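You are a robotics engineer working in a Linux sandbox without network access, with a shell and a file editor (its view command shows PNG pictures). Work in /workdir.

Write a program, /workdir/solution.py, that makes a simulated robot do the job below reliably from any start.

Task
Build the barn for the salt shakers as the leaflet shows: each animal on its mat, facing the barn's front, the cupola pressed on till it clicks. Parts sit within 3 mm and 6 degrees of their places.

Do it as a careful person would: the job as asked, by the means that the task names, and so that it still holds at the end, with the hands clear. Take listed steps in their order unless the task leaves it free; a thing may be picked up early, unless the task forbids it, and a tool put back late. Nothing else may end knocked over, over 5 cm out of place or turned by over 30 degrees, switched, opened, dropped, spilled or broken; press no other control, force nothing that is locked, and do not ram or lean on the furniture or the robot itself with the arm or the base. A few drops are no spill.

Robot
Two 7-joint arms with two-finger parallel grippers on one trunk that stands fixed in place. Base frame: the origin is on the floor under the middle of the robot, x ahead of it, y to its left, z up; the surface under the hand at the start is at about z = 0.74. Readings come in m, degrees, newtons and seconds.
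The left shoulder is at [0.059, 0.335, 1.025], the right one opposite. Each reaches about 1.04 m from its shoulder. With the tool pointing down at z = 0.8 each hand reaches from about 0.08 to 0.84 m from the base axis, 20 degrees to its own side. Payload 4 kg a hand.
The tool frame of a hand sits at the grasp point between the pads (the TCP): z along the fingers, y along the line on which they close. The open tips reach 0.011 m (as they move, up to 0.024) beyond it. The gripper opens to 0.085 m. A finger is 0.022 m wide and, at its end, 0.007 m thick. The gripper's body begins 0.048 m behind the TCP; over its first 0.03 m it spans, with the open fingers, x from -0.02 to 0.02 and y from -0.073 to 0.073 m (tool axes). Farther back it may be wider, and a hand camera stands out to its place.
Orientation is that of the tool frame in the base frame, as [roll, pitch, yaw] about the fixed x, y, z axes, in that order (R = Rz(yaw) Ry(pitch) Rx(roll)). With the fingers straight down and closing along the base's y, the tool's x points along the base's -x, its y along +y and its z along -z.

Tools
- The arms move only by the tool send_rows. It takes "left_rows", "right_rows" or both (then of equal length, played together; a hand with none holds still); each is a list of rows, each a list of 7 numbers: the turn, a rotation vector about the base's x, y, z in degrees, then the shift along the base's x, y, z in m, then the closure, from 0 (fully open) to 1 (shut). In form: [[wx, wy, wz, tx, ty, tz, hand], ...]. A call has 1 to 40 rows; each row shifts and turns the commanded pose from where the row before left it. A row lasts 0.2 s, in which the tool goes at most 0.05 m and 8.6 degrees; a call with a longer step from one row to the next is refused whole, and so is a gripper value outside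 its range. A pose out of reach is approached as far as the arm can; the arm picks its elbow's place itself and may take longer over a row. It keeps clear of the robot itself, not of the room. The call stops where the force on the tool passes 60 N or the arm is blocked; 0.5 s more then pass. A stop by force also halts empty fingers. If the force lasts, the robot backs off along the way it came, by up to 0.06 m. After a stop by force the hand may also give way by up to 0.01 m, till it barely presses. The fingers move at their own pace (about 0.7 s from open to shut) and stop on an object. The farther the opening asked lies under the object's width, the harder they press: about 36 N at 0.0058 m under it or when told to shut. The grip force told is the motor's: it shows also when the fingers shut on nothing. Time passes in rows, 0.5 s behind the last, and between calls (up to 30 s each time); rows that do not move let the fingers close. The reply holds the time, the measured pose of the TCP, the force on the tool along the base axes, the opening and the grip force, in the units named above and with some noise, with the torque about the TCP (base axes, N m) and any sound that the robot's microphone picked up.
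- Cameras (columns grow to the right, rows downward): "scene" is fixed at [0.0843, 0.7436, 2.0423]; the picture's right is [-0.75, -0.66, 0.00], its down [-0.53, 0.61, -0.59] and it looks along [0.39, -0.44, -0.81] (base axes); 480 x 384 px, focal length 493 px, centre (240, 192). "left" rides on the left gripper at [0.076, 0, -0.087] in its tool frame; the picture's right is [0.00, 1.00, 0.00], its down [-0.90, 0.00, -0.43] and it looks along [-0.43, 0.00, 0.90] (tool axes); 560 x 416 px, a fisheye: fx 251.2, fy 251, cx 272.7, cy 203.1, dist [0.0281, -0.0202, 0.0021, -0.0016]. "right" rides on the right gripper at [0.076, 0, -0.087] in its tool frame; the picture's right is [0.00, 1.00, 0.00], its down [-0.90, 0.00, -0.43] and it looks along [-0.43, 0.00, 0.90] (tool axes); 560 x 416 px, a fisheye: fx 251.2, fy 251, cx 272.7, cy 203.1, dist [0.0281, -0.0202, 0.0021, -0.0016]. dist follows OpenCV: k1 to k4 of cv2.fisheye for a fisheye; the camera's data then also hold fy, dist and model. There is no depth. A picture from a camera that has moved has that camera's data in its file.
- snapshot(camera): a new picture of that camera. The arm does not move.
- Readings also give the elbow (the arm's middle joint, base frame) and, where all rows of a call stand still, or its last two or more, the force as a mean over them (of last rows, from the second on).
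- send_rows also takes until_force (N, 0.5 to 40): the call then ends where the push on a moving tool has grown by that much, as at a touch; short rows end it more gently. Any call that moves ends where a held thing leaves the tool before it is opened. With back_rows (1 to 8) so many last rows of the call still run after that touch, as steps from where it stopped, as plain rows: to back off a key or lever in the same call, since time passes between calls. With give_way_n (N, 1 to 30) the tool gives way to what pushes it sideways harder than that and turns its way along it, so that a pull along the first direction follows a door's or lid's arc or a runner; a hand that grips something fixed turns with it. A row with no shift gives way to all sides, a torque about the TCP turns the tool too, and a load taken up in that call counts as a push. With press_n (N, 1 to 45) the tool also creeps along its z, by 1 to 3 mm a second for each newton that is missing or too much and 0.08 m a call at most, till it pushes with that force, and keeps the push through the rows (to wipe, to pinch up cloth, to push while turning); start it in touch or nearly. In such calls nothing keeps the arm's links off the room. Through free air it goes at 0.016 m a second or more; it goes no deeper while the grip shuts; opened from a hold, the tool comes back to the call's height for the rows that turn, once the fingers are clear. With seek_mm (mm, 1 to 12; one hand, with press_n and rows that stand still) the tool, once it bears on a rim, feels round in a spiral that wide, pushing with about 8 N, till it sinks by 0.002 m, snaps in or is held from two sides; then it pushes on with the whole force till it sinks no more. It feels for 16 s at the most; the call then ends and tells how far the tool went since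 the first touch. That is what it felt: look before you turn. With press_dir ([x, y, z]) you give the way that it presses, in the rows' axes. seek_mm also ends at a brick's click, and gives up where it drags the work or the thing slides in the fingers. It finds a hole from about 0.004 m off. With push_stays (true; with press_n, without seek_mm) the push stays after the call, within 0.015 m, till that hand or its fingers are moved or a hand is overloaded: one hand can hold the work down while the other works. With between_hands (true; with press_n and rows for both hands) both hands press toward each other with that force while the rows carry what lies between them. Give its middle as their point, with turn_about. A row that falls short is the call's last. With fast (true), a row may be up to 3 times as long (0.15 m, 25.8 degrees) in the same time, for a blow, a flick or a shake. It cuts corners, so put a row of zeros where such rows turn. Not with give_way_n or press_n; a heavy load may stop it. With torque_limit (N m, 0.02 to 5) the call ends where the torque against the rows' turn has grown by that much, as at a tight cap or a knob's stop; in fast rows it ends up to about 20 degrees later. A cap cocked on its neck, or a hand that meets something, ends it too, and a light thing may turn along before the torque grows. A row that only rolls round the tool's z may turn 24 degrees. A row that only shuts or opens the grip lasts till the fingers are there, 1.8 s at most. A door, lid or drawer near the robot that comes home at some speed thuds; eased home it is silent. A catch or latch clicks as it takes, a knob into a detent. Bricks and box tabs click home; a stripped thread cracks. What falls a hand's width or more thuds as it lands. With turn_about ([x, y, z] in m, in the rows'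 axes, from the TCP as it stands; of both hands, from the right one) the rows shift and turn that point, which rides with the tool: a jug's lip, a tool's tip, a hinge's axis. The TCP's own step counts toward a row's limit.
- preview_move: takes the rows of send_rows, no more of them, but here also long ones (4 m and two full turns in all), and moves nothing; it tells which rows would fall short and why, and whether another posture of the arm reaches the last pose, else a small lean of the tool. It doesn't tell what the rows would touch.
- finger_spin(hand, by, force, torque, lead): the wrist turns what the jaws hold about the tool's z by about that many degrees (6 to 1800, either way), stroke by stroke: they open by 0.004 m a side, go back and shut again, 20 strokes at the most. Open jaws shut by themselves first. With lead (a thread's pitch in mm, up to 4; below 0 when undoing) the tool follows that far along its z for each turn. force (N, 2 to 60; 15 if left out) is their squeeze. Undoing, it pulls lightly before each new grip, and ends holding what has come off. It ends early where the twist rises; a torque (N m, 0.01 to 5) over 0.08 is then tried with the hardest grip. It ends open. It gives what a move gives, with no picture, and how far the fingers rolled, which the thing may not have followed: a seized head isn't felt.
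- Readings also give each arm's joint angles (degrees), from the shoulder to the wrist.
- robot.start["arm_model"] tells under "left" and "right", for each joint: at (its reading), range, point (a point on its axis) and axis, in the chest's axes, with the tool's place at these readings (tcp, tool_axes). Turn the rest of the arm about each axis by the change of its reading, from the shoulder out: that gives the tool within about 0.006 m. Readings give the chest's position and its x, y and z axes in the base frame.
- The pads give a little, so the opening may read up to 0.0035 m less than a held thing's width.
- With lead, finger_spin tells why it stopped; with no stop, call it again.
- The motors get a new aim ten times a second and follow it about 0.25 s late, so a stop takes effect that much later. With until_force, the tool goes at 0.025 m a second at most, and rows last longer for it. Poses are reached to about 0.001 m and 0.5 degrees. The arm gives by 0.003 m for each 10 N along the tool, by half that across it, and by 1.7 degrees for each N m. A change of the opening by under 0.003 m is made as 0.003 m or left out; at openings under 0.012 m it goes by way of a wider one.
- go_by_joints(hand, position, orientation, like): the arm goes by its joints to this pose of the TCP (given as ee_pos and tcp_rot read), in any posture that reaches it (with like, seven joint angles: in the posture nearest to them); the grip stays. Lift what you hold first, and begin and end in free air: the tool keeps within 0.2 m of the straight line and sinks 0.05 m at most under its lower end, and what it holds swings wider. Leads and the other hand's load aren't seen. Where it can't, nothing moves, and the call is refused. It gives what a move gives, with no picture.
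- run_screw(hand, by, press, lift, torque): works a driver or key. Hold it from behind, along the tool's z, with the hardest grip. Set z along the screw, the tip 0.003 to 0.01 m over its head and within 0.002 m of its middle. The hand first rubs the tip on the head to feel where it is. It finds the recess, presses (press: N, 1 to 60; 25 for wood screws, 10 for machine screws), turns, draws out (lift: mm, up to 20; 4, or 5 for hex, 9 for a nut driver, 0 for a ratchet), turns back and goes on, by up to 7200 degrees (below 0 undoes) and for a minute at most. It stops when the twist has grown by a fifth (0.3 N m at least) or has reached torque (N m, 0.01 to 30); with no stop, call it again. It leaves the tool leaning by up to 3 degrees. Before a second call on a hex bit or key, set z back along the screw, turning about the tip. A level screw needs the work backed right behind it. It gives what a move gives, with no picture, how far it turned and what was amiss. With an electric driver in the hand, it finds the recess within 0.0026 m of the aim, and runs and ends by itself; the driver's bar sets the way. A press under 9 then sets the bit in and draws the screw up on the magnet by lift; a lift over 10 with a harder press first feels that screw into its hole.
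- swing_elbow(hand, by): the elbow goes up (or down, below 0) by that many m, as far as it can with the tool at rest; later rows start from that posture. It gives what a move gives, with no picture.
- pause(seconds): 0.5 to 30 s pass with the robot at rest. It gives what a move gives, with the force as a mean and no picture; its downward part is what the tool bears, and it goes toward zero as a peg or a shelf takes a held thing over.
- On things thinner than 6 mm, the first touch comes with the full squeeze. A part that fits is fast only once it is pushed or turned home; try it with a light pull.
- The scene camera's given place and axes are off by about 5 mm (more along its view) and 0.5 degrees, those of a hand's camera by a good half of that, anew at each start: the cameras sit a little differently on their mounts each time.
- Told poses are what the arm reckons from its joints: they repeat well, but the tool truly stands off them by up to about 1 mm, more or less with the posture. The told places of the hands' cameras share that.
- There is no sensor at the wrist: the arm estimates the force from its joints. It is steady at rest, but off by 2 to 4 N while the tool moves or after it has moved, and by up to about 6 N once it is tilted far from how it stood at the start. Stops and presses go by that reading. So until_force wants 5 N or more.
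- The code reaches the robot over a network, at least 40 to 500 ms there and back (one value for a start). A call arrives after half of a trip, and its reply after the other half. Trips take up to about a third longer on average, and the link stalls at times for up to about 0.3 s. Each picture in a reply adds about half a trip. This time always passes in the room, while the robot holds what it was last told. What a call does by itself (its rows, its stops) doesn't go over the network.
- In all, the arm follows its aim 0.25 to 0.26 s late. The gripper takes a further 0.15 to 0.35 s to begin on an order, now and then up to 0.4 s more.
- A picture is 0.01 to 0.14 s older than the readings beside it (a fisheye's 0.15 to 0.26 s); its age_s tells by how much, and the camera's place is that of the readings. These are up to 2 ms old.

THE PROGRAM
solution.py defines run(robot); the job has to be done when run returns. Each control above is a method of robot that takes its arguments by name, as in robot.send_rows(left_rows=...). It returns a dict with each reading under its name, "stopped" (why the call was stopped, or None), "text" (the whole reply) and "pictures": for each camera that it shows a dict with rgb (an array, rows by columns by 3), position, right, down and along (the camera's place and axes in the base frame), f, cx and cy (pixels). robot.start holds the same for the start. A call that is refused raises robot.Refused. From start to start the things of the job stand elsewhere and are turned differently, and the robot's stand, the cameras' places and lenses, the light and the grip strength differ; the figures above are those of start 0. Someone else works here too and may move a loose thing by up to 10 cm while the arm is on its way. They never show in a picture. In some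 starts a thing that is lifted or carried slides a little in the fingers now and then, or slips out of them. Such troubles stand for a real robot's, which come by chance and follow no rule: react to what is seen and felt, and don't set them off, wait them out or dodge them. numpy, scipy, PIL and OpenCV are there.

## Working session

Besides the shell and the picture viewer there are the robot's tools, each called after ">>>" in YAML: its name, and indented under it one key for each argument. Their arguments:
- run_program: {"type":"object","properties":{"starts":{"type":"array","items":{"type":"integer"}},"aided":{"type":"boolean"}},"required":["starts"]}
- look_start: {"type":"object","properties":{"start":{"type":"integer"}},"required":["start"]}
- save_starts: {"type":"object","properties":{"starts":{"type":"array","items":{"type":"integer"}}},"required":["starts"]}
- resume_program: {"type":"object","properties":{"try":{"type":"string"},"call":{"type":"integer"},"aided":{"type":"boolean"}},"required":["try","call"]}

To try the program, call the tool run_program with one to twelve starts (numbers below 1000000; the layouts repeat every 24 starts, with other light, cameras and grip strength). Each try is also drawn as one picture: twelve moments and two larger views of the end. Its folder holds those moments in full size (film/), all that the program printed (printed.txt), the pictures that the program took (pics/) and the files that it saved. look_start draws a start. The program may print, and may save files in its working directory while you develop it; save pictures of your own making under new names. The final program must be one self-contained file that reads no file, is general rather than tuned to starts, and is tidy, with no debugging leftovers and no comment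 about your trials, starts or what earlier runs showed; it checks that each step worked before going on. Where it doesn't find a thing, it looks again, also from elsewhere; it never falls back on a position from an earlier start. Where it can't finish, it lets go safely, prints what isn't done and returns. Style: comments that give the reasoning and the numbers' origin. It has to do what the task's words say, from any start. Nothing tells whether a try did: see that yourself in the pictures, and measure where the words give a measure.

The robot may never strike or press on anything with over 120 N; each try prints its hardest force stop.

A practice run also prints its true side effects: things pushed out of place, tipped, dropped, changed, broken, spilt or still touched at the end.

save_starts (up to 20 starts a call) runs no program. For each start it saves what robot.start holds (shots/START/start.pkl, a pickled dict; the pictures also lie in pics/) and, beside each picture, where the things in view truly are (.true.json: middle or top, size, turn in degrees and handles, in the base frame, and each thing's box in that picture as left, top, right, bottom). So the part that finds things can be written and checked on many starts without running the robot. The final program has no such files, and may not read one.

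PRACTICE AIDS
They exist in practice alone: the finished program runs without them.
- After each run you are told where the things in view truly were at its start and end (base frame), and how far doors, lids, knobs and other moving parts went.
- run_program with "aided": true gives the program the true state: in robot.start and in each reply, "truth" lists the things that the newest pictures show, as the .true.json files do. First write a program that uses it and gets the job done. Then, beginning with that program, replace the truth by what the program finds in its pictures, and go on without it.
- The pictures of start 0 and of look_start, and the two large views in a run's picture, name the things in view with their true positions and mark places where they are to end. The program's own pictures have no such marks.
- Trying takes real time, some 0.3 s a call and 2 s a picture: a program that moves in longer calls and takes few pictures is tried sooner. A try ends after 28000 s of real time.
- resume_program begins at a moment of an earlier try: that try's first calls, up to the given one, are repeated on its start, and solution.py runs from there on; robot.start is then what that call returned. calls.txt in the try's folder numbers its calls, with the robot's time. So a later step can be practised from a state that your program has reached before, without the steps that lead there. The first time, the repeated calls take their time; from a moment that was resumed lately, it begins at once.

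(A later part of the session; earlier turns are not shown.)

>>> run_program:
  starts: [25,27,29,32,33,35,37,38,40,41,42,43]

```text
start 25: the program ran to its end; ended at 429 s after 160 calls; force stops 0; side effects: none; picture: runs/017_start25/film.png
truly, at the start (base frame, m): barn base middle [0.812, 0.0, 0.75], turned -22.0 degrees; back wall middle [0.76, 0.336, 0.796], turned -84.0 degrees; end wall middle [0.655, 0.38, 0.8], turned -84.0 degrees; end wall middle [0.667, 0.27, 0.8], turned -84.0 degrees; stall divider middle [0.605, 0.374, 0.776], turned -84.0 degrees; stall divider middle [0.617, 0.265, 0.776], turned -84.0 degrees; stall gate middle [0.551, 0.411, 0.765], turned -84.0 degrees; stall gate middle [0.562, 0.314, 0.765], turned -84.0 degrees; stall gate middle [0.573, 0.216, 0.765], turned -84.0 degrees; barn gable middle [0.711, 0.33, 0.805], turned -84.0 degrees; loft rail middle [0.512, 0.308, 0.762], turned -84.0 degrees; loft floor middle [0.642, -0.285, 0.76], turned -92.0 degrees; barn roof middle [0.866, -0.293, 0.819], turned 73.0 degrees; weather vane middle [0.441, 0.187, 0.745], turned 92.0 degrees; farm cow shaker middle [0.603, 0.065, 0.77], turned 90.0 degrees; farm pig shaker middle [0.505, 0.047, 0.759], turned -114.0 degrees
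truly, at the end (base frame, m): barn base middle [0.57, -0.009, 0.75], turned -120.0 degrees; back wall middle [0.61, -0.033, 0.8], turned -120.0 degrees; end wall middle [0.637, 0.096, 0.804], turned 150.0 degrees; end wall middle [0.511, -0.12, 0.804], turned 150.0 degrees; stall divider middle [0.605, 0.374, 0.776], turned -84.0 degrees; stall divider middle [0.617, 0.265, 0.776], turned -84.0 degrees; stall gate middle [0.551, 0.411, 0.765], turned -84.0 degrees; stall gate middle [0.562, 0.314, 0.765], turned -84.0 degrees; stall gate middle [0.573, 0.216, 0.765], turned -84.0 degrees; barn gable middle [0.711, 0.33, 0.805], turned -84.0 degrees; loft rail middle [0.512, 0.308, 0.762], turned -84.0 degrees; loft floor middle [0.642, -0.285, 0.76], turned -92.0 degrees; barn roof middle [0.866, -0.293, 0.819], turned 73.0 degrees; weather vane middle [0.441, 0.187, 0.745], turned 92.0 degrees; farm cow shaker middle [0.507, -0.384, 0.77], turned 60.0 degrees; farm pig shaker middle [0.434, 0.063, 0.759], turned -120.0 degrees
Setback with the right end wall: the right end wall is not quite in its place.
calls 160 t 429 cpu 120

start 27: the program ran to its end; ended at 374 s after 135 calls; force stops 0; side effects: none; picture: runs/017_start27/film.png
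truly, at the start (base frame, m): barn base middle [0.761, -0.014, 0.75], turned 40.0 degrees; back wall middle [0.696, 0.396, 0.796], turned -89.0 degrees; end wall middle [0.595, 0.45, 0.8], turned -89.0 degrees; end wall middle [0.597, 0.34, 0.8], turned -89.0 degrees; stall divider middle [0.545, 0.449, 0.776], turned -89.0 degrees; stall divider middle [0.547, 0.339, 0.776], turned -89.0 degrees; stall gate middle [0.495, 0.492, 0.765], turned -89.0 degrees; stall gate middle [0.496, 0.394, 0.765], turned -89.0 degrees; stall gate middle [0.497, 0.296, 0.765], turned -89.0 degrees; barn gable middle [0.646, 0.395, 0.805], turned -89.0 degrees; loft rail middle [0.446, 0.393, 0.762], turned -89.0 degrees; loft floor middle [0.49, -0.29, 0.76], turned -90.0 degrees; barn roof middle [0.78, -0.328, 0.819], turned -82.0 degrees; weather vane middle [0.542, 0.218, 0.745], turned 91.0 degrees; farm cow shaker middle [0.553, 0.072, 0.77], turned -48.0 degrees; farm pig shaker middle [0.356, 0.061, 0.759], turned 72.0 degrees
truly, at the end (base frame, m): barn base middle [0.761, -0.014, 0.75], turned 40.0 degrees; back wall middle [0.696, 0.396, 0.796], turned -89.0 degrees; end wall middle [0.595, 0.45, 0.8], turned -89.0 degrees; end wall middle [0.597, 0.34, 0.8], turned -89.0 degrees; stall divider middle [0.545, 0.449, 0.776], turned -89.0 degrees; stall divider middle [0.547, 0.339, 0.776], turned -89.0 degrees; stall gate middle [0.495, 0.492, 0.765], turned -89.0 degrees; stall gate middle [0.496, 0.394, 0.765], turned -89.0 degrees; stall gate middle [0.497, 0.296, 0.765], turned -89.0 degrees; barn gable middle [0.646, 0.395, 0.805], turned -89.0 degrees; loft rail middle [0.446, 0.393, 0.762], turned -89.0 degrees; loft floor middle [0.49, -0.29, 0.76],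 turned -90.0 degrees; barn roof middle [0.78, -0.328, 0.819], turned -82.0 degrees; weather vane middle [0.542, 0.218, 0.745], turned 91.0 degrees; farm cow shaker middle [0.442, 0.158, 0.77], turned 0.0 degrees; farm pig shaker middle [0.356, 0.061, 0.759], turned 72.0 degrees
Setback with the base: the vane is never where it was last seen.
Setback with the base: the vane is never where it was last seen.
Setback with the base: the vane is never where it was last seen.
Setback with the base: no grasp takes the vane to its place.
Not done: the base, the back wall, the right end wall, the left end wall, the cow, the pig, the rabbit, the right divider, the left divider, the right gate, the middle gate, the left gate, the loft, the gable, the hen, the owl, the rail, the roof, the cupola, the cupola's click, the vane, the vane's turn
calls 135 t 373 cpu 102

start 29: the program ran to its end; ended at 298 s after 97 calls; force stops 0; side effects: sb base is still touched; picture: runs/017_start29/film.png
truly, at the start (base frame, m): barn base middle [0.848, 0.023, 0.75], turned 34.0 degrees; back wall middle [0.744, 0.342, 0.796], turned -85.0 degrees; end wall middle [0.639, 0.388, 0.8], turned -85.0 degrees; end wall middle [0.649, 0.278, 0.8], turned -85.0 degrees; stall divider middle [0.59, 0.384, 0.776], turned -85.0 degrees; stall divider middle [0.599, 0.274, 0.776], turned -85.0 degrees; stall gate middle [0.536, 0.422, 0.765], turned -85.0 degrees; stall gate middle [0.545, 0.324, 0.765], turned -85.0 degrees; stall gate middle [0.553, 0.227, 0.765], turned -85.0 degrees; barn gable middle [0.694, 0.338, 0.805], turned -85.0 degrees; loft rail middle [0.495, 0.32, 0.762], turned -85.0 degrees; loft floor middle [0.608, -0.249, 0.76], turned -88.0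 degrees; barn roof middle [0.785, -0.312, 0.819], turned 60.0 degrees; weather vane middle [0.569, 0.525, 0.745], turned -28.0 degrees; farm cow shaker middle [0.61, -0.012, 0.77], turned -94.0 degrees; farm pig shaker middle [0.506, 0.013, 0.759], turned -133.0 degrees
truly, at the end (base frame, m): barn base middle [0.811, 0.033, 0.766], turned 34.0 degrees; back wall middle [0.744, 0.342, 0.796], turned -85.0 degrees; end wall middle [0.639, 0.388, 0.8], turned -85.0 degrees; end wall middle [0.649, 0.278, 0.8], turned -85.0 degrees; stall divider middle [0.59, 0.384, 0.776], turned -85.0 degrees; stall divider middle [0.599, 0.274, 0.776], turned -85.0 degrees; stall gate middle [0.536, 0.422, 0.765], turned -85.0 degrees; stall gate middle [0.545, 0.324, 0.765], turned -85.0 degrees; stall gate middle [0.553, 0.227, 0.765], turned -85.0 degrees; barn gable middle [0.694, 0.338, 0.805], turned -85.0 degrees; loft rail middle [0.495, 0.32, 0.762], turned -85.0 degrees; loft floor middle [0.608, -0.249, 0.76], turned -88.0 degrees; barn roof middle [0.785, -0.312, 0.819], turned 60.0 degrees; weather vane middle [0.569, 0.525, 0.745], turned -28.0 degrees; farm cow shaker middle [0.703, 0.105, 0.77], turned -10.0 degrees; farm pig shaker middle [0.44, -0.246, 0.759], turned -11.0 degrees
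Setback with the base: the left hand was stopped: stopped in row 11 (left hand): the arm was blocked; the commanded pose is now the measured one.
calls 97 t 297 cpu 77

start 32: the program ran to its end; ended at 252 s after 79 calls; force stops 0; side effects: none; picture: runs/017_start32/film.png
truly, at the start (base frame, m): barn base middle [0.561, 0.072, 0.75], turned -92.0 degrees; back wall middle [0.693, 0.423, 0.796], turned -102.0 degrees; end wall middle [0.607, 0.498, 0.8], turned -102.0 degrees; end wall middle [0.584, 0.39, 0.8], turned -102.0 degrees; stall divider middle [0.558, 0.508, 0.776], turned -102.0 degrees; stall divider middle [0.535, 0.4, 0.776], turned -102.0 degrees; stall gate middle [0.518, 0.56, 0.765], turned -102.0 degrees; stall gate middle [0.497, 0.464, 0.765], turned -102.0 degrees; stall gate middle [0.477, 0.368, 0.765], turned -102.0 degrees; barn gable middle [0.644, 0.433, 0.805], turned -102.0 degrees; loft rail middle [0.448, 0.475, 0.762], turned -102.0 degrees; loft floor middle [0.49, -0.24, 0.76], turned -90.0 degrees; barn roof middle [0.743, -0.275, 0.819], turned -32.0 degrees; weather vane middle [0.703, 0.065, 0.745], turned 47.0 degrees; farm cow shaker middle [0.436, 0.076, 0.77], turned 114.0 degrees; farm pig shaker middle [0.424, 0.165, 0.759], turned -146.0 degrees
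truly, at the end (base frame, m): barn base middle [0.561, 0.072, 0.75], turned -92.0 degrees; back wall middle [0.607, 0.071, 0.8], turned -92.0 degrees; end wall middle [0.57, 0.197, 0.804], turned 177.0 degrees; end wall middle [0.56, -0.052, 0.804], turned -2.0 degrees; stall divider middle [0.558, 0.508, 0.776], turned -102.0 degrees; stall divider middle [0.535, 0.4, 0.776], turned -102.0 degrees; stall gate middle [0.518, 0.56, 0.765], turned -102.0 degrees; stall gate middle [0.497, 0.464, 0.765], turned -102.0 degrees; stall gate middle [0.477, 0.368, 0.765], turned -102.0 degrees; barn gable middle [0.644, 0.433, 0.805], turned -102.0 degrees; loft rail middle [0.448, 0.475, 0.762], turned -102.0 degrees; loft floor middle [0.49, -0.24, 0.76], turned -90.0 degrees; barn roof middle [0.743, -0.275, 0.819], turned -32.0 degrees; weather vane middle [0.703, 0.065, 0.745], turned 47.0 degrees; farm cow shaker middle [0.436, 0.076, 0.77], turned 114.0 degrees; farm pig shaker middle [0.424, 0.165, 0.759], turned -146.0 degrees
calls 79 t 252 cpu 79

start 33: the program ran to its end; ended at 216 s after 76 calls; force stops 0; side effects: sb owl is still touched; picture: runs/017_start33/film.png
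truly, at the start (base frame, m): barn base middle [0.73, -0.06, 0.75], turned -179.0 degrees; back wall middle [0.781, 0.347, 0.796], turned -108.0 degrees; end wall middle [0.703, 0.43, 0.8], turned -108.0 degrees; end wall middle [0.669, 0.325, 0.8], turned -108.0 degrees; stall divider middle [0.656, 0.446, 0.776], turned -108.0 degrees; stall divider middle [0.622, 0.341, 0.776], turned -108.0 degrees; stall gate middle [0.621, 0.502, 0.765], turned -108.0 degrees; stall gate middle [0.591, 0.409, 0.765], turned -108.0 degrees; stall gate middle [0.561, 0.315, 0.765], turned -108.0 degrees; barn gable middle [0.734, 0.362, 0.805], turned -108.0 degrees; loft rail middle [0.543, 0.424, 0.762], turned -108.0 degrees; loft floor middle [0.597, -0.323, 0.76], turned -90.0 degrees; barn roof middle [0.783, -0.39, 0.819], turned 85.0 degrees; weather vane middle [0.72, 0.121, 0.745], turned -104.0 degrees; farm cow shaker middle [0.645, 0.088, 0.77], turned -120.0 degrees; farm pig shaker middle [0.563, 0.047, 0.759], turned -68.0 degrees
truly, at the end (base frame, m): barn base middle [0.73, -0.06, 0.75], turned -179.0 degrees; end wall middle [0.703, 0.43, 0.8], turned -108.0 degrees; end wall middle [0.669, 0.325, 0.8], turned -108.0 degrees; stall divider middle [0.656, 0.446, 0.776], turned -108.0 degrees; stall divider middle [0.622, 0.341, 0.776], turned -108.0 degrees; stall gate middle [0.621, 0.502, 0.765], turned -108.0 degrees; stall gate middle [0.591, 0.409, 0.765], turned -108.0 degrees; stall gate middle [0.561, 0.315, 0.765], turned -108.0 degrees; barn gable middle [0.734, 0.362, 0.805], turned -108.0 degrees; loft rail middle [0.543, 0.424, 0.762], turned -108.0 degrees; loft floor middle [0.597, -0.323, 0.76], turned -90.0 degrees; barn roof middle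 [0.783, -0.39, 0.819], turned 85.0 degrees; weather vane middle [0.72, 0.121, 0.745], turned -104.0 degrees; farm cow shaker middle [0.448, 0.235, 0.77], turned -89.0 degrees; farm pig shaker middle [0.442, 0.449, 0.759], turned -9.0 degrees; farm rabbit shaker middle [0.465, -0.321, 0.776], turned -5.0 degrees
Setback with the base: the owl does not go down into its place.
calls 76 t 216 cpu 77

start 35: the program ran to its end; ended at 354 s after 140 calls; force stops 0; side effects: sb end2 is still touched; picture: runs/017_start35/film.png
truly, at the start (base frame, m): barn base middle [0.667, -0.066, 0.75], turned 3.0 degrees; back wall middle [0.662, 0.3, 0.796], turned -88.0 degrees; end wall middle [0.561, 0.353, 0.8], turned -88.0 degrees; end wall middle [0.564, 0.243, 0.8], turned -88.0 degrees; stall divider middle [0.511, 0.351, 0.776], turned -88.0 degrees; stall divider middle [0.514, 0.241, 0.776], turned -88.0 degrees; stall gate middle [0.46, 0.393, 0.765], turned -88.0 degrees; stall gate middle [0.462, 0.295, 0.765], turned -88.0 degrees; stall gate middle [0.465, 0.197, 0.765], turned -88.0 degrees; barn gable middle [0.612, 0.299, 0.805], turned -88.0 degrees; loft rail middle [0.412, 0.293, 0.762], turned -88.0 degrees; loft floor middle [0.5, -0.377, 0.76], turned -92.0 degrees; barn roof middle [0.671, -0.283, 0.819], turned -105.0 degrees; weather vane middle [0.339, 0.371, 0.745], turned 24.0 degrees; farm cow shaker middle [0.431, -0.01, 0.77], turned -116.0 degrees; farm pig shaker middle [0.525, 0.066, 0.759], turned -61.0 degrees
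truly, at the end (base frame, m): barn base middle [0.551, -0.025, 0.75], turned -90.0 degrees; back wall middle [0.598, -0.026, 0.8], turned -90.0 degrees; end wall middle [0.561, 0.353, 0.8], turned -88.0 degrees; end wall middle [0.547, -0.151, 0.815], turned 180.0 degrees; stall divider middle [0.511, 0.351, 0.776], turned -88.0 degrees; stall divider middle [0.514, 0.241, 0.776], turned -88.0 degrees; stall gate middle [0.46, 0.393, 0.765], turned -88.0 degrees; stall gate middle [0.462, 0.295, 0.765], turned -88.0 degrees; stall gate middle [0.465, 0.197, 0.765], turned -88.0 degrees; barn gable middle [0.612, 0.299, 0.805], turned -88.0 degrees; loft rail middle [0.412, 0.293, 0.762], turned -88.0 degrees; loft floor middle [0.5, -0.377, 0.76], turned -92.0 degrees; barn roof middle [0.671, -0.283, 0.819], turned -105.0 degrees; weather vane middle [0.339, 0.371, 0.745], turned 24.0 degrees; farm cow shaker middle [0.431, -0.01, 0.77], turned -116.0 degrees; farm pig shaker middle [0.35, 0.072, 0.759], turned -90.0 degrees
Setback with the base: the fingers closed to 0 mm on the pig, not to 30.
Setback with the right end wall: the right end wall is not quite in its place.
Setback with the right end wall: the right end wall met something on its way down.
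calls 140 t 354 cpu 83

start 37: the program ran to its end; ended at 439 s after 157 calls; force stops 0; side effects: none; picture: runs/017_start37/film.png
truly, at the start (base frame, m): barn base middle [0.69, 0.06, 0.75], turned -176.0 degrees; back wall middle [0.662, 0.432, 0.796], turned -91.0 degrees; end wall middle [0.562, 0.489, 0.8], turned -91.0 degrees; end wall middle [0.561, 0.379, 0.8], turned -91.0 degrees; stall divider middle [0.512, 0.489, 0.776], turned -91.0 degrees; stall divider middle [0.511, 0.379, 0.776], turned -91.0 degrees; stall gate middle [0.463, 0.533, 0.765], turned -91.0 degrees; stall gate middle [0.462, 0.435, 0.765], turned -91.0 degrees; stall gate middle [0.461, 0.337, 0.765], turned -91.0 degrees; barn gable middle [0.612, 0.433, 0.805], turned -91.0 degrees; loft rail middle [0.412, 0.435, 0.762], turned -91.0 degrees; loft floor middle [0.527, -0.357, 0.76], turned 90.0 degrees; barn roof middle [0.792, -0.31, 0.819], turned 164.0 degrees; weather vane middle [0.469, 0.113, 0.745], turned 26.0 degrees; farm cow shaker middle [0.423, 0.043, 0.77], turned -88.0 degrees; farm pig shaker middle [0.504, 0.187, 0.759], turned -69.0 degrees
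truly, at the end (base frame, m): barn base middle [0.57, 0.005, 0.75], turned -100.0 degrees; back wall middle [0.616, -0.003, 0.8], turned -100.0 degrees; end wall middle [0.597, 0.128, 0.804], turned 170.0 degrees; end wall middle [0.554, -0.118, 0.804], turned -10.0 degrees; stall divider middle [0.512, 0.489, 0.776], turned -91.0 degrees; stall divider middle [0.511, 0.379, 0.776], turned -91.0 degrees; stall gate middle [0.463, 0.533, 0.765], turned -91.0 degrees; stall gate middle [0.462, 0.435, 0.765], turned -91.0 degrees; stall gate middle [0.461, 0.337, 0.765], turned -91.0 degrees; barn gable middle [0.612, 0.433, 0.805], turned -91.0 degrees; loft rail middle [0.412, 0.435, 0.762], turned -91.0 degrees; loft floor middle [0.527, -0.357, 0.76], turned 90.0 degrees; barn roof middle [0.792, -0.31, 0.819], turned 164.0 degrees; weather vane middle [0.613, 0.224, 0.745], turned 79.0 degrees; farm cow shaker middle [0.423, 0.043, 0.77], turned -88.0 degrees; farm pig shaker middle [0.393, 0.202, 0.759], turned -99.0 degrees
calls 157 t 438 cpu 83

start 38: the program ran to its end; ended at 388 s after 134 calls; force stops 0; side effects: none; picture: runs/017_start38/film.png
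truly, at the start (base frame, m): barn base middle [0.746, -0.06, 0.75], turned -9.0 degrees; back wall middle [0.732, 0.311, 0.796], turned -86.0 degrees; end wall middle [0.628, 0.359, 0.8], turned -86.0 degrees; end wall middle [0.636, 0.249, 0.8], turned -86.0 degrees; stall divider middle [0.578, 0.356, 0.776], turned -86.0 degrees; stall divider middle [0.586, 0.246, 0.776], turned -86.0 degrees; stall gate middle [0.525, 0.395, 0.765], turned -86.0 degrees; stall gate middle [0.532, 0.297, 0.765], turned -86.0 degrees; stall gate middle [0.539, 0.199, 0.765], turned -86.0 degrees; barn gable middle [0.682, 0.308, 0.805], turned -86.0 degrees; loft rail middle [0.482, 0.294, 0.762], turned -86.0 degrees; loft floor middle [0.61, -0.357, 0.76], turned -85.0 degrees; barn roof middle [0.898, -0.276, 0.819], turned 179.0 degrees; weather vane middle [0.51, 0.061, 0.745], turned 174.0 degrees; farm cow shaker middle [0.61, 0.076, 0.77], turned -64.0 degrees; farm pig shaker middle [0.482, -0.005, 0.759], turned -104.0 degrees
truly, at the end (base frame, m): barn base middle [0.61, -0.026, 0.75], turned -90.0 degrees; back wall middle [0.657, -0.026, 0.8], turned -90.0 degrees; end wall middle [0.615, 0.099, 0.804], turned 180.0 degrees; end wall middle [0.615, -0.151, 0.804], turned 0.0 degrees; stall divider middle [0.579, 0.356, 0.776], turned -86.0 degrees; stall divider middle [0.587, 0.246, 0.776], turned -86.0 degrees; stall gate middle [0.526, 0.395, 0.765], turned -86.0 degrees; stall gate middle [0.533, 0.297, 0.765], turned -86.0 degrees; stall gate middle [0.54, 0.199, 0.765], turned -86.0 degrees; barn gable middle [0.682, 0.308, 0.805], turned -86.0 degrees; loft rail middle [0.483, 0.294, 0.762], turned -86.0 degrees; loft floor middle [0.61, -0.357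, 0.76], turned -85.0 degrees; barn roof middle [0.898, -0.276, 0.819], turned 179.0 degrees; weather vane middle [0.438, 0.077, 0.745], turned -91.0 degrees; farm cow shaker middle [0.453, -0.385, 0.77], turned -90.0 degrees; farm pig shaker middle [0.482, -0.005, 0.759], turned -104.0 degrees
calls 134 t 388 cpu 84

start 40: the program ran to its end; ended at 264 s after 98 calls; force stops 0; side effects: none; picture: runs/017_start40/film.png
truly, at the start (base frame, m): barn base middle [0.498, 0.05, 0.75], turned -91.0 degrees; back wall middle [0.616, 0.369, 0.796], turned -94.0 degrees; end wall middle [0.52, 0.431, 0.8], turned -94.0 degrees; end wall middle [0.512, 0.321, 0.8], turned -94.0 degrees; stall divider middle [0.47, 0.434, 0.776], turned -94.0 degrees; stall divider middle [0.462, 0.325, 0.776], turned -94.0 degrees; stall gate middle [0.423, 0.481, 0.765], turned -94.0 degrees; stall gate middle [0.416, 0.383, 0.765], turned -94.0 degrees; stall gate middle [0.409, 0.285, 0.765], turned -94.0 degrees; barn gable middle [0.566, 0.373, 0.805], turned -94.0 degrees; loft rail middle [0.366, 0.386, 0.762], turned -94.0 degrees; loft floor middle [0.432, -0.362, 0.76], turned 87.0 degrees; barn roof middle [0.628, -0.228, 0.819], turned -44.0 degrees; weather vane middle [0.622, 0.026, 0.745], turned 53.0 degrees; farm cow shaker middle [0.345, 0.053, 0.77], turned 82.0 degrees; farm pig shaker middle [0.365, 0.138, 0.759], turned 125.0 degrees
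truly, at the end (base frame, m): barn base middle [0.491, 0.051, 0.75], turned -100.0 degrees; back wall middle [0.537, 0.042, 0.8], turned -100.0 degrees; end wall middle [0.518, 0.172, 0.804], turned 170.0 degrees; end wall middle [0.474, -0.073, 0.804], turned -11.0 degrees; stall divider middle [0.47, 0.434, 0.776], turned -94.0 degrees; stall divider middle [0.462, 0.325, 0.776], turned -94.0 degrees; stall gate middle [0.423, 0.481, 0.765], turned -94.0 degrees; stall gate middle [0.416, 0.383, 0.765], turned -94.0 degrees; stall gate middle [0.409, 0.285, 0.765], turned -94.0 degrees; barn gable middle [0.566, 0.373, 0.805], turned -94.0 degrees; loft rail middle [0.366, 0.386, 0.762], turned -94.0 degrees; loft floor middle [0.432, -0.362, 0.76], turned 87.0 degrees; barn roof middle [0.628, -0.228, 0.819], turned -44.0 degrees; weather vane middle [0.622, 0.026, 0.745], turned 53.0 degrees; farm cow shaker middle [0.345, 0.053, 0.77], turned 82.0 degrees; farm pig shaker middle [0.365, 0.138, 0.759], turned 125.0 degrees
calls 98 t 264 cpu 76

start 41: the program ran to its end; ended at 165 s after 58 calls; force stops 0; side effects: sb base is still touched; sb base does not stay where it was left; picture: runs/017_start41/film.png
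truly, at the start (base frame, m): barn base middle [0.688, -0.128, 0.75], turned -176.0 degrees; back wall middle [0.673, 0.256, 0.796], turned -94.0 degrees; end wall middle [0.577, 0.317, 0.8], turned -94.0 degrees; end wall middle [0.57, 0.207, 0.8], turned -94.0 degrees; stall divider middle [0.527, 0.321, 0.776], turned -94.0 degrees; stall divider middle [0.52, 0.211, 0.776], turned -94.0 degrees; stall gate middle [0.48, 0.367, 0.765], turned -94.0 degrees; stall gate middle [0.474, 0.269, 0.765], turned -94.0 degrees; stall gate middle [0.467, 0.171, 0.765], turned -94.0 degrees; barn gable middle [0.623, 0.259, 0.805], turned -94.0 degrees; loft rail middle [0.424, 0.272, 0.762], turned -94.0 degrees; loft floor middle [0.525, -0.45, 0.76], turned -90.0 degrees; barn roof middle [0.79, -0.342, 0.819], turned -94.0 degrees; weather vane middle [0.409, -0.149, 0.745], turned 94.0 degrees; farm cow shaker middle [0.563, 0.038, 0.77], turned 32.0 degrees; farm pig shaker middle [0.482, -0.003, 0.759], turned -89.0 degrees
truly, at the end (base frame, m): barn base middle [0.61, 0.015, 0.874], turned -91.0 degrees; back wall middle [0.652, 0.257, 0.793], turned -94.0 degrees; end wall middle [0.577, 0.318, 0.8], turned -94.0 degrees; end wall middle [0.569, 0.208, 0.8], turned -94.0 degrees; stall divider middle [0.527, 0.321, 0.776], turned -94.0 degrees; stall divider middle [0.519, 0.212, 0.776], turned -94.0 degrees; stall gate middle [0.48, 0.368, 0.765], turned -94.0 degrees; stall gate middle [0.473, 0.27, 0.765], turned -94.0 degrees; stall gate middle [0.466, 0.172, 0.765], turned -94.0 degrees; barn gable middle [0.602, 0.261, 0.803], turned -94.0 degrees; loft rail middle [0.423, 0.273, 0.762], turned -94.0 degrees; loft floor middle [0.525, -0.45, 0.76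], turned -90.0 degrees; barn roof middle [0.79, -0.342, 0.819], turned -94.0 degrees; weather vane middle [0.409, -0.149, 0.745], turned 94.0 degrees; farm cow shaker middle [0.4, 0.064, 0.77], turned -90.0 degrees; farm pig shaker middle [0.482, -0.003, 0.759], turned -89.0 degrees
Setback with the base: the fingers did not get down beside the base.
Setback with the base: the base met something on its way down.
calls 58 t 165 cpu 75

start 42: the program ran to its end; ended at 340 s after 121 calls; force stops 0; side effects: none; picture: runs/017_start42/film.png
truly, at the start (base frame, m): barn base middle [0.739, -0.158, 0.75], turned -16.0 degrees; back wall middle [0.684, 0.226, 0.796], turned -87.0 degrees; end wall middle [0.581, 0.276, 0.8], turned -87.0 degrees; end wall middle [0.586, 0.166, 0.8], turned -87.0 degrees; stall divider middle [0.531, 0.274, 0.776], turned -87.0 degrees; stall divider middle [0.536, 0.164, 0.776], turned -87.0 degrees; stall gate middle [0.479, 0.314, 0.765], turned -87.0 degrees; stall gate middle [0.484, 0.217, 0.765], turned -87.0 degrees; stall gate middle [0.488, 0.119, 0.765], turned -87.0 degrees; barn gable middle [0.634, 0.224, 0.805], turned -87.0 degrees; loft rail middle [0.434, 0.214, 0.762], turned -87.0 degrees; loft floor middle [0.489, -0.397, 0.76], turned -89.0 degrees; barn roof middle [0.695, -0.402, 0.819], turned -35.0 degrees; weather vane middle [0.353, 0.219, 0.745], turned 2.0 degrees; farm cow shaker middle [0.52, -0.064, 0.77], turned -30.0 degrees; farm pig shaker middle [0.445, -0.04, 0.759], turned -87.0 degrees
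truly, at the end (base frame, m): barn base middle [0.568, -0.086, 0.75], turned -90.0 degrees; back wall middle [0.615, -0.086, 0.8], turned -90.0 degrees; end wall middle [0.573, 0.039, 0.804], turned 180.0 degrees; end wall middle [0.573, -0.211, 0.804], turned -180.0 degrees; stall divider middle [0.531, 0.274, 0.776], turned -87.0 degrees; stall divider middle [0.536, 0.164, 0.776], turned -87.0 degrees; stall gate middle [0.479, 0.314, 0.765], turned -87.0 degrees; stall gate middle [0.484, 0.217, 0.765], turned -87.0 degrees; stall gate middle [0.488, 0.119, 0.765], turned -87.0 degrees; barn gable middle [0.634, 0.224, 0.805], turned -87.0 degrees; loft rail middle [0.434, 0.214, 0.762], turned -87.0 degrees; loft floor middle [0.489, -0.397, 0.76], turned -89.0 degrees; barn roof middle [0.695, -0.402, 0.819], turned -35.0 degrees; weather vane middle [0.353, 0.219, 0.745], turned 2.0 degrees; farm cow shaker middle [0.344, -0.214, 0.77], turned 1.0 degrees; farm pig shaker middle [0.445, -0.04, 0.759], turned -87.0 degrees
calls 121 t 340 cpu 78

start 43: the program ran to its end; ended at 449 s after 178 calls; force stops 0; side effects: none; picture: runs/017_start43/film.png
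truly, at the start (base frame, m): barn base middle [0.816, -0.072, 0.75], turned 77.0 degrees; back wall middle [0.761, 0.27, 0.796], turned -116.0 degrees; end wall middle [0.695, 0.362, 0.8], turned -116.0 degrees; end wall middle [0.647, 0.263, 0.8], turned -116.0 degrees; stall divider middle [0.649, 0.384, 0.776], turned -116.0 degrees; stall divider middle [0.602, 0.285, 0.776], turned -116.0 degrees; stall gate middle [0.623, 0.444, 0.765], turned -116.0 degrees; stall gate middle [0.581, 0.356, 0.765], turned -116.0 degrees; stall gate middle [0.538, 0.267, 0.765], turned -116.0 degrees; barn gable middle [0.716, 0.291, 0.805], turned -116.0 degrees; loft rail middle [0.536, 0.377, 0.762], turned -116.0 degrees; loft floor middle [0.594, -0.362, 0.76], turned -87.0 degrees; barn roof middle [0.77, -0.386, 0.819], turned -84.0 degrees; weather vane middle [0.636, 0.068, 0.745], turned 95.0 degrees; farm cow shaker middle [0.462, 0.001, 0.77], turned -87.0 degrees; farm pig shaker middle [0.505, 0.079, 0.759], turned -18.0 degrees
truly, at the end (base frame, m): barn base middle [0.609, -0.025, 0.75], turned -90.0 degrees; back wall middle [0.656, -0.025, 0.8], turned -90.0 degrees; end wall middle [0.615, 0.099, 0.804], turned 180.0 degrees; end wall middle [0.614, -0.15, 0.804], turned 0.0 degrees; stall divider middle [0.649, 0.384, 0.776], turned -116.0 degrees; stall divider middle [0.602, 0.285, 0.776], turned -116.0 degrees; stall gate middle [0.623, 0.444, 0.765], turned -116.0 degrees; stall gate middle [0.581, 0.356, 0.765], turned -116.0 degrees; stall gate middle [0.538, 0.267, 0.765], turned -116.0 degrees; barn gable middle [0.716, 0.291, 0.805], turned -116.0 degrees; loft rail middle [0.536, 0.377, 0.762], turned -116.0 degrees; loft floor middle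 [0.594, -0.362, 0.76], turned -87.0 degrees; barn roof middle [0.77, -0.386, 0.819], turned -84.0 degrees; weather vane middle [0.443, 0.414, 0.745], turned 89.0 degrees; farm cow shaker middle [0.462, 0.001, 0.77], turned -87.0 degrees; farm pig shaker middle [0.505, 0.079, 0.759], turned -18.0 degrees
Setback with the base: the fingers did not get down beside the base.
Setback with the right end wall: the right end wall is not quite in its place.
calls 178 t 449 cpu 86
```

```bash
cd /workdir; L() { grep -v "   \. " runs/017_start$1/log.txt | grep -v "search .* p0" | cut -c1-165; }; echo 27; L 27 | head -60; echo; echo 29; tail -14 runs/017_start29/log.txt | cut -c1-220
```

```text
27
  19   52.0 ===== lay_base
  22   92.8 refit cow True p0.58 moved [ 1.  -0.5  0.  -1.5] at [557.1  75.4 740.  -47.7]
  22   92.8 refit owl True p0.57 moved [0.7 0.2 0.  1.4] at [479.6  60.7 740.  -55.7]
  22   92.8 GRIP cow left tip [ 0.   5.  25.2] w 29.5 lean 0 open 50 margin 8.0
  29  112.8 lower True above 0.7
  36  131.1 refit cow True p0.53 moved [ 0.7  0.8  0.  -0.1] at [442.7 162.5 740.   -0.4]
  38  135.5 refit vane False p0.20 moved [0. 0. 0. 0.] at [534.  217.4 746.2  91.4]
  44  147.1 refit vane False p0.17 moved [ 0.  0. -0.  0.] at [533.9 217.1 746.2  91.4]
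  51  165.6 refit vane False p0.19 moved [-0.  0.  0. -0.] at [533.8 217.3 746.2  91.4]
  57  178.9 refit vane False p0.15 moved [-0.  0.  0. -0.] at [534.1 217.4 746.2  91.3]
  61  186.3 !! take the vane is never where it was last seen
  61  186.3 !! lay_base the vane is never where it was last seen
  61  186.3 ===== lay_base
  63  191.9 refit vane False p0.16 moved [ 0.  0.  0. -0.] at [533.7 217.  746.2  91.3]
  69  208.7 refit vane False p0.14 moved [ 0.  0. -0.  0.] at [533.7 217.1 746.2  91.7]
  75  222.1 refit vane False p0.06 moved [-0.  0.  0. -0.] at [533.9 217.4 746.2  91.3]
  81  233.6 refit vane False p0.18 moved [ 0.  0. -0.  0.] at [533.7 217.1 746.2  91.5]
  86  242.6 !! take the vane is never where it was last seen
  86  242.6 !! lay_base the vane is never where it was last seen
  86  242.6 ===== lay_base
  88  250.2 refit vane False p0.18 moved [ 0.  0.  0. -0.] at [533.8 217.4 746.2  91.4]
  94  261.7 refit vane False p0.20 moved [-0.  0. -0.  0.] at [533.8 217.1 746.2  91.4]
 100  278.5 refit vane False p0.18 moved [-0.  0. -0. -0.] at [533.7 217.2 746.2  91.7]
 106  291.9 refit vane False p0.18 moved [-0.  0.  0.  0.] at [533.8 217.4 746.2  91.2]
 110  299.3 !! take the vane is never where it was last seen
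 110  299.3 !! lay_base the vane is never where it was last seen
 110  299.3 ===== lay_base
 112  304.9 refit vane False p0.11 moved [-0.  0.  0.  0.] at [533.9 217.2 746.2  91.4]
 134  360.6 !! take no grasp takes the vane to its place
 134  360.6 !! lay_base no grasp takes the vane to its place

29
  88  281.8    . l 31  [826.9  52.8 840. ] F [-0.4  0.5  1.5] w76.0 q [  15   68   10   35  -35   58 -123] 
  89  281.8 refit base True p0.89 moved [ 0.9 -0.4  0.  -0. ] at [848.2  22.6 760.   34. ]
  89  281.8 GRIP base left tip [ 0.  -6.8 -2.3] w 74.2 lean 30 open 76 margin 8.0
  90  283.7    . l 4  [828.5  52.8 839.6] F [-1.2 -0.2  1.4] w76.0 q [  15   69   11   34  -35   59 -123] 
  91  287.6    . l 16 {'until_force': 7} [847.7  24.2 779.5] F [-1.  -1.   1.5] w76.0 q [  16   80   12   20  -35   60 -128] 
  92  290.2    . l 8 {'until_force': 7} [848.   24.  770.9] F [-1.7 -2.6  4.6] w76.0 q [  16   80   11   22  -35   58 -127] stopped in row 8 (left hand): the force on the tool changed by as much as was asked; the command
  93  291.1    . l 1  [847.9  24.3 771.4] F [-1.  -2.4  3.6] w76.0 q [  16   80   11   22  -35   59 -127] 
  94  292.8    . l 1  [847.7  23.9 772.1] F [-4.  -3.2  5.4] w73.9 q [  16   80   11   21  -35   59 -127] 
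  95  294.4    . l 4  [845.3  25.3 773.4] F [-0.8 -3.1 -3.6] w73.9 q [  16   80   12   20  -35   61 -128] 
  96  297.2    . l 38  [815.5  33.6 796.9] F [ 0.1 -0.4 -3.5] w73.9 q [  16   79   12   16  -32   72 -134] stops so far: 1 | stopped in row 11 (left hand): the arm was blocked; the commanded pose is now the measured one
  96  297.2 !! travel the left hand was stopped: stopped in row 11 (left hand): the arm was blocked; the commanded pose is now the measured one
  96  297.2 !! place the left hand was stopped: stopped in row 11 (left hand): the arm was blocked; the commanded pose is now the measured one
  96  297.2 !! lay_base the left hand was stopped: stopped in row 11 (left hand): the arm was blocked; the commanded pose is now the measured one
  96  297.2 AFTERMATH base [814.4  32.7 784.8  34.4] w 73.89999999999999 stopped in row 11 (left hand): the arm was blocked; the commanded pose is now the measured one
```

```bash
cd /workdir; echo 33; tail -22 runs/017_start33/log.txt | cut -c1-220; echo 41; awk '/lay_base/,0' runs/017_start41/log.txt | tail -36| cut -c1-220
```

```text
33
  60  181.3    . r 4  [ 502.9 -120.3  855.8] F [ 0.1 -0.4  1.1] w60.5 q [ 25  36   0  94   0  50 -23] 
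  61  184.9    . r 15 {'until_force': 7} [ 502.5 -120.   785.3] F [-0.1 -0.2  0.4] w60.5 q [ 25  43   0  97   0  40 -23] 
  62  186.7    . r 1  [ 502.5 -120.   785.3] F [ 0.  -0.4  0.4] w40.0 q [ 25  43   0  97   0  40 -23] 
  63  188.2    . r 4  [ 502.8 -119.6  801.5] F [ 0.1  0.  -0.3] w39.3 q [ 25  41   0  96   0  43 -23] 
  64  191.6    . r 14  [ 725.  -185.8  826.5] F [ 0.2 -0.3 -0.2] w39.3 q [ 12  64   1  40  -1  76 -12] 
  65  193.5    . r 6 {'until_force': 7} [ 724.7 -186.4  801.5] F [0.2 0.1 0.1] w39.3 q [ 12  65   1  42  -1  73 -12] 
  66  196.1    . r 10 {'until_force': 8} [ 726.1 -185.8  790. ] F [-2.2 -0.6  6. ] w39.3 q [ 12  66   1  43  -1  72 -12] 
  66  196.1 lower False above 4.7
  67  198.4    . r 8  [ 725.1 -186.   802.1] F [-0.6 -0.6 -0.2] w39.3 q [ 12  65   1  42  -1  73 -12] 
  68  200.6    . r 8  [ 725.2 -185.8  827.5] F [-0.2 -1.1 -1.2] w39.3 q [ 12  63   1  40  -1  76 -12] 
  69  202.5    . r 6 {'until_force': 7} [ 724.9 -186.3  802.1] F [ 0.  -0.3 -0.3] w38.4 q [ 12  65   1  42  -1  73 -12] 
  70  205.1    . r 10 {'until_force': 8} [ 725.7 -185.8  792.6] F [-0.2 -0.6  1.5] w38.4 q [ 12  66   1  42  -1  72 -12] stopped in row 10 (right hand): the force on the tool changed by as much as was asked; the commande
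  70  205.1 lower False above 7.3
  71  207.0    . r 6  [ 725.7 -185.9  800.5] F [-0.6 -0.6 -1.7] w38.4 q [ 12  65   1  42  -1  73 -12] 
  72  209.3    . r 8  [ 726.3 -185.8  826.2] F [-0.4 -1.5 -0.6] w38.4 q [ 12  64   1  40  -1  76 -12] 
  73  211.1    . r 6 {'until_force': 7} [ 726.5 -185.5  800.6] F [ 0.5 -0.6 -0.6] w38.4 q [ 12  65   1  42  -1  73 -12] 
  74  213.6    . r 10 {'until_force': 8} [ 726.7 -185.6  792.4] F [-1.9  0.   0.3] w38.4 q [ 12  66   1  42  -1  73 -12] stopped in row 9 (right hand): the force on the tool changed by as much as was asked; the commanded
  74  213.6 lower False above 7.1
  75  215.5    . r 6  [ 726.5 -185.7  801.5] F [-0.8 -0.5 -0.6] w38.4 q [ 12  65   1  42  -1  74 -12] 
  75  215.5 !! place the owl does not go down into its place
  75  215.5 !! lay_base the owl does not go down into its place
  75  215.5 AFTERMATH owl [ 728.6 -185.3  756.2   89.8] w 38.4 None
41
  31  107.4 lower True above -0.1
  32  108.7    . l 1  [409.9  64.5 788.7] F [-1.6  0.3  0.3] w49.6 q [ 12  45 -38 106  40  43 107] 
  33  111.5    . l 11  [409.3  64.1 858.1] F [-1.5  1.1  0.6] w49.6 q [  8  39 -44 103  33  52 112] 
  34  116.2    . r 18  [ 387.  -101.6  840. ] F [-3.6 -2.6  1.9] w85.1 q [  8  42   0 105 -41  63  -5] 
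  37  120.8    . r 18  [ 370.2 -489.6 1110.4] F [-0.1  0.4  0.5] w85.1 q [-18   5  11  90  -1  86  58] 
  37  120.8 refit cow True p0.61 moved [ 0.   0.6  0.  -1.4] at [405.5  64.  740.  -91.2]
  38  126.2    . l 23  [ 370.   490.2 1109. ] F [-0.8  0.1  1.6] w85.1 q [-38   5 -12  90   1  85  57] 
  39  130.8    . r 20  [ 688.1 -128.1  847.5] F [-0.9 -1.3  1.3] w76.5 q [ 26  59  22  48 -20  76 -94] 
  40  130.8 refit base True p0.91 moved [-0.   0.1  0.   0.1] at [ 687.9 -128.3  760.  -175.7]
  40  130.8 GRIP base right tip [ 0.   0.  -6.3] w 74.2 lean 0 open 76 margin 8.0
  41  132.6    . r 4  [ 688.1 -128.1  847.5] F [-0.9 -1.3  1.3] w76.5 q [ 26  59  22  48 -20  76 -94] 
  42  136.2    . r 15 {'until_force': 7} [ 688.3 -128.4  777.5] F [-1.2 -0.6  3.2] w76.5 q [ 26  64  22  52 -21  68 -93] 
  43  138.3    . r 8 {'until_force': 7} [ 689.2 -128.6  774.2] F [-1.   0.6  3.6] w76.5 q [ 26  64  21  52 -21  68 -93] stopped in row 7 (right hand): the force on the tool changed by as much as was asked; the commanded 
  44  139.2    . r 1  [ 688.4 -127.9  774.2] F [ 0.2 -0.7  3. ] w76.5 q [ 26  64  22  52 -21  67 -93] 
  45  141.2    . r 7  [ 688.5 -129.   846.6] F [-0.4  0.1  1.2] w76.5 q [ 25  59  22  48 -20  76 -94] 
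  45  141.2 !! grip the fingers did not get down beside the base
  45  141.2 !! take the fingers did not get down beside the base
  45  141.2 !! lay_base the fingers did not get down beside the base
  45  141.2 ===== lay_base
  46  144.1    . r 5  [ 688.6 -128.7  846.5] F [-0.1  0.3  0.4] w76.5 q [ 25  59  22  48 -20  76 -94] 
  47  144.1 refit base True p0.63 moved [-15.4   3.8   0.    0.3] at [ 703.6 -130.9  760.  -175.4]
  48  146.2    . r 5  [ 703.7 -131.   846.5] F [-0.1 -0.1  2.5] w76.5 q [ 24  62  22  42 -20  79 -94] 
  49  146.2 refit base True p0.64 moved [-0.   0.1  0.   0.1] at [ 703.6 -131.   760.  -175.3]
  49  146.2 GRIP base right tip [ 0.   0.  -6.3] w 74.2 lean 0 open 76 margin 8.0
  50  147.9    . r 4  [ 703.7 -131.   846.5] F [ 0.1 -0.5  1.7] w76.5 q [ 24  62  22  42 -20  79 -94] 
  51  151.6    . r 15 {'until_force': 7} [ 704.3 -131.3  776.5] F [-0.7  0.1  3.5] w76.5 q [ 24  66  21  46 -20  71 -93] 
  52  153.8    . r 8 {'until_force': 7} [ 705.1 -130.9  768.5] F [-3.  -0.3  8.6] w77.1 q [ 24  66  21  47 -20  70 -93] 
  53  154.6    . r 1  [ 705.  -130.9  768.5] F [-2.8 -0.2  7.7] w76.8 q [ 24  66  21  47 -20  69 -93] 
  54  155.8    . r 1  [ 703.7 -131.   769.2] F [-7.8 -1.  11. ] w73.9 q [ 24  66  21  47 -21  69 -93] 
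  55  157.3    . r 4  [ 703.5 -130.9  778.3] F [-0.5  0.7 -4.6] w73.9 q [ 24  66  21  46 -20  72 -93] 
  56  162.9    . r 25  [610.5 -68.8 905.5] F [ 0.7  0.7 -2.9] w73.9 q [ 27  47   5  61  -4  72 -24] 
  57  164.6    . r 26 {'until_force': 7} [610.9 -68.8 891.4] F [ 0.7  0.2 -1.1] w73.9 q [ 26  48   4  62  -4  70 -23] stopped in row 5 (right hand): the force on the tool changed by as much as was asked; the commanded po
  57  164.6 !! travel the base met something on its way down
  57  164.6 !! place the base met something on its way down
  57  164.6 !! lay_base the base met something on its way down
  57  164.6 AFTERMATH base [610.9 -68.7 882.2 -90.7] w 73.89999999999999 stopped in row 5 (right hand): the force on the tool changed by as much as was asked; the commanded pose now lies on the row's line, as far along a
```

```bash
cd /workdir; L() { grep -v "   \. " runs/017_start$1/log.txt | grep -v "search .* p0" | cut -c1-165; }; echo 35; L 35 | head -70; echo; echo 25; L 25 | awk '/right end wall/,0' | head -20; echo 43;  L 43 | grep -A3 -B3 "!! grip\|!! fit_in"
```

```text
35
  21   46.5 ===== lay_base
  24   86.1 refit pig True p0.67 moved [ 0.9  0.2  0.  -1.3] at [529.1  67.4 740.  -60.4]
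  24   86.1 GRIP pig left tip [ 0.   2.  15.8] w 30 lean 0 open 50 margin 8.0
  29   96.4 !! grip the fingers closed to 0 mm on the pig, not to 30
  29   96.4 !! take the fingers closed to 0 mm on the pig, not to 30
  29   96.4 !! lay_base the fingers closed to 0 mm on the pig, not to 30
  29   96.4 ===== lay_base
  31   99.9 refit pig False p0.05 moved [ 0.  0.  0. -0.] at [529.1  67.4 740.  -60.4]
  38  111.9 refit pig True p0.59 moved [-0.3  0.2  0.   2.1] at [460.7 128.9 740.  -62.5]
  38  111.9 GRIP pig left tip [ 0.   2.  15.8] w 30 lean 0 open 37 margin 3.2
  45  128.1 lower True above 0.4
  52  143.7 refit pig True p0.69 moved [0.3 0.2 0.  1. ] at [355.   71.  740.  -89.2]
  54  148.0 refit owl True p0.73 moved [-0.5 -0.9  0.   1.5] at [ 466.  -161.2  740.    17.5]
  54  148.0 GRIP owl left tip [ 0.   2.5 22.4] w 40.4 lean 0 open 60 margin 8.0
  62  166.6 lower True above -0.2
  68  178.0 refit owl True p0.64 moved [ 1.  -0.8  0.   1.1] at [ 375.1 -105.8  740.   -88.8]
  71  188.2 refit base True p0.93 moved [-0.3  0.1  0.   0.5] at [666.7 -65.1 760.    3.9]
  71  188.2 GRIP base right tip [ 0.   0.  -6.3] w 74.2 lean 0 open 76 margin 8.0
  80  213.2 lower True above 0.3
  88  229.6 refit base True p0.83 moved [0.3 0.1 0.  0. ] at [552.2 -24.8 760.  -90.2]
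  88  229.6 ===== back wall
  91  239.3 refit rack True p0.78 moved [ 0.8 -0.   0.  -0. ] at [537.7 295.7 756.  -88.4]
  91  239.3 GRIP back wall left tip [ 0.  0. 68.] w 8 lean 0 open 22 margin 7.0
 101  267.4 refit base True p0.84 moved [ 1.7 -0.1  0.  -0. ] at [552.1 -26.5 760.  -90.2]
 101  267.4 measure back wall views [101, 100] p0.89 shift [-1.  -0.5  0.3 -0.   0.1 -0. ] rel [-3.  -0.5 14.8 -0.4 -0.  -0.1]
 103  272.2 lower True above 0.4
 109  285.7 refit base True p0.84 moved [ 0.3 -0.   0.   0. ] at [552.  -26.8 760.  -90.2]
 109  285.7 measure back wall views [107, 106] p0.90 shift [ 0.   1.1 -0.1  1.3 -0.   0. ] rel [-0.1  1.5  0.4  0.8 -0.1 -0.1]
 109  285.7 ===== right end wall
 111  289.1 refit rack True p0.82 moved [ 0.1 -0.1  0.   0.1] at [537.6 295.6 756.  -88.4]
 111  289.1 GRIP right end wall left tip [-2.1  0.  72.3] w 8 lean 15 open 28 margin 8.0
 120  312.0 refit base True p0.89 moved [-0.7 -0.3  0.  -0. ] at [551.8 -26.1 760.  -90.2]
 120  312.0 measure right end wall views [120, 119] p0.92 shift [ -0.5   0.9 -10.    0.   -0.3  -0. ] rel [  -5.8   -0.9   10.3   -0.2    0.3 -179.9]
 123  314.6 refit base True p0.89 moved [-0.3  0.1  0.   0. ] at [551.9 -25.8 760.  -90.2]
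 123  314.6 measure right end wall views [123, 122] p0.91 shift [-0.  -0.3 -0.3  0.   0.  -0. ] rel [  -1.     1.6   14.1   -0.4    0.5 -179.9]
 125  319.1 lower True above 0.4
 130  327.3 refit base True p0.89 moved [ 0.1 -0.3  0.  -0. ] at [551.6 -25.9 760.  -90.2]
 130  327.3 measure right end wall views [129, 128] p0.94 shift [ 0.3 -1.6 -0.  -1.  -0.  -0. ] rel [   0.2    2.4    0.4    0.2    1.6 -180. ]
 130  327.3 !! fit_in the right end wall is not quite in its place
 130  327.3 !! fit_in the right end wall is not quite in its place
 130  327.3 ===== right end wall
 133  336.9 refit base True p0.88 moved [-1.2 -0.5  0.   0.2] at [551.1 -24.7 760.  -90. ]
 133  336.9 GRIP right end wall right tip [ 0.  0. 72.] w 8 lean 1 open 28 margin 8.0
 139  354.2 !! travel the right end wall met something on its way down
 139  354.2 !! place the right end wall met something on its way down
 139  354.2 !! fit_in the right end wall met something on its way down
 139  354.2 !! fit_in the right end wall met something on its way down
 139  354.2 AFTERMATH right end wall [ 546.9 -150.3  778.8  179.9] w 8.0 stopped in row 26 (right hand): the force on the tool changed by as much as was asked; the c

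25
 104  295.9 ===== right end wall
 106  299.7 refit rack True p0.79 moved [-0.1 -0.6  0.   0.1] at [636.3 320.9 756.  -83.7]
 106  299.7 GRIP right end wall left tip [ 0.  0. 72.] w 8 lean 0 open 28 margin 8.0
 116  326.3 refit base True p0.85 moved [-0.3  0.1  0.   0. ] at [ 569.9  -10.8  760.  -120.1]
 116  326.3 measure right end wall views [116, 115] p0.90 shift [-1.1  0.7  0.1  0.   0.  -0. ] rel [  -5.    -1.2   16.     0.2   -0.5 -179.9]
 118  331.4 lower True above 0.2
 123  341.9 refit base True p0.87 moved [-0.1 -0.4  0.  -0. ] at [ 569.6  -10.5  760.  -120.2]
 123  341.9 measure right end wall views [122, 121] p0.94 shift [ 0.4 -2.3 -0.3 -1.5 -0.1 -0.2] rel [  0.8   1.8  -0.1   0.1  -2.  180. ]
 123  341.9 !! fit_in the right end wall is not quite in its place
 123  341.9 !! fit_in the right end wall is not quite in its place
 123  341.9 ===== right end wall
 125  344.1 refit base True p0.87 moved [-0.   0.3  0.   0.1] at [ 569.9  -10.7  760.  -120.1]
 125  344.1 GRIP right end wall left tip [ 0.  0. 72.] w 8 lean 1 open 28 margin 8.0
 135  369.2 refit base True p0.85 moved [ 0.2 -0.1  0.  -0. ] at [ 569.7  -10.8  760.  -120.1]
 135  369.2 measure right end wall views [135, 134] p0.91 shift [ 0.2  1.   0.  -0.   0.1  0. ] rel [  -6.6   -1.3   15.8    0.2   -0.3 -179.9]
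 137  374.2 lower True above 0.0
 142  384.8 refit base True p0.87 moved [ 0.  -0.2  0.  -0. ] at [ 569.6  -10.8  760.  -120.2]
 142  384.8 measure right end wall views [141, 140] p0.94 shift [ 0.2 -2.2 -0.2 -1.5 -0.1 -0. ] rel [   0.2    1.9   -0.2   -0.1    2.1 -179.9]
 142  384.8 ===== left end wall
 144  389.9 refit rack True p0.78 moved [ 0.1  0.4  0.  -0. ] at [636.7 320.9 756.  -83.7]
43
  72  200.3 refit base True p0.88 moved [-1.   0.9  0.  -0.2] at [639.8 -40.6 760.   79.9]
  74  207.5 refit base True p0.92 moved [0.4 0.1 0.  0.1] at [639.7 -40.2 760.   80. ]
  74  207.5 GRIP base right tip [ 0.   0.  -6.3] w 74.2 lean 0 open 76 margin 8.0
  79  217.2 !! grip the fingers did not get down beside the base
  79  217.2 !! take the fingers did not get down beside the base
  79  217.2 !! lay_base the fingers did not get down beside the base
  79  217.2 ===== lay_base
--
 128  336.2 lower True above 0.1
 134  346.2 refit base True p0.87 moved [ 0.2 -0.2  0.  -0.1] at [609.4 -27.  760.  -90.1]
 134  346.2 measure right end wall views [133, 132] p0.94 shift [ 0.1  2.1 -0.3  1.3  0.1  0. ] rel [ 0.5  2.1 -0.1  1.2 -0.2  0.2]
 134  346.2 !! fit_in the right end wall is not quite in its place
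 134  346.2 !! fit_in the right end wall is not quite in its place
 134  346.2 ===== right end wall
 138  357.4 refit base True p0.87 moved [-1.3 -0.   0.   0.2] at [609.4 -25.7 760.  -89.8]
 138  357.4 GRIP right end wall right tip [-0.  0. 72.] w 8 lean 1 open 28 margin 8.0
```

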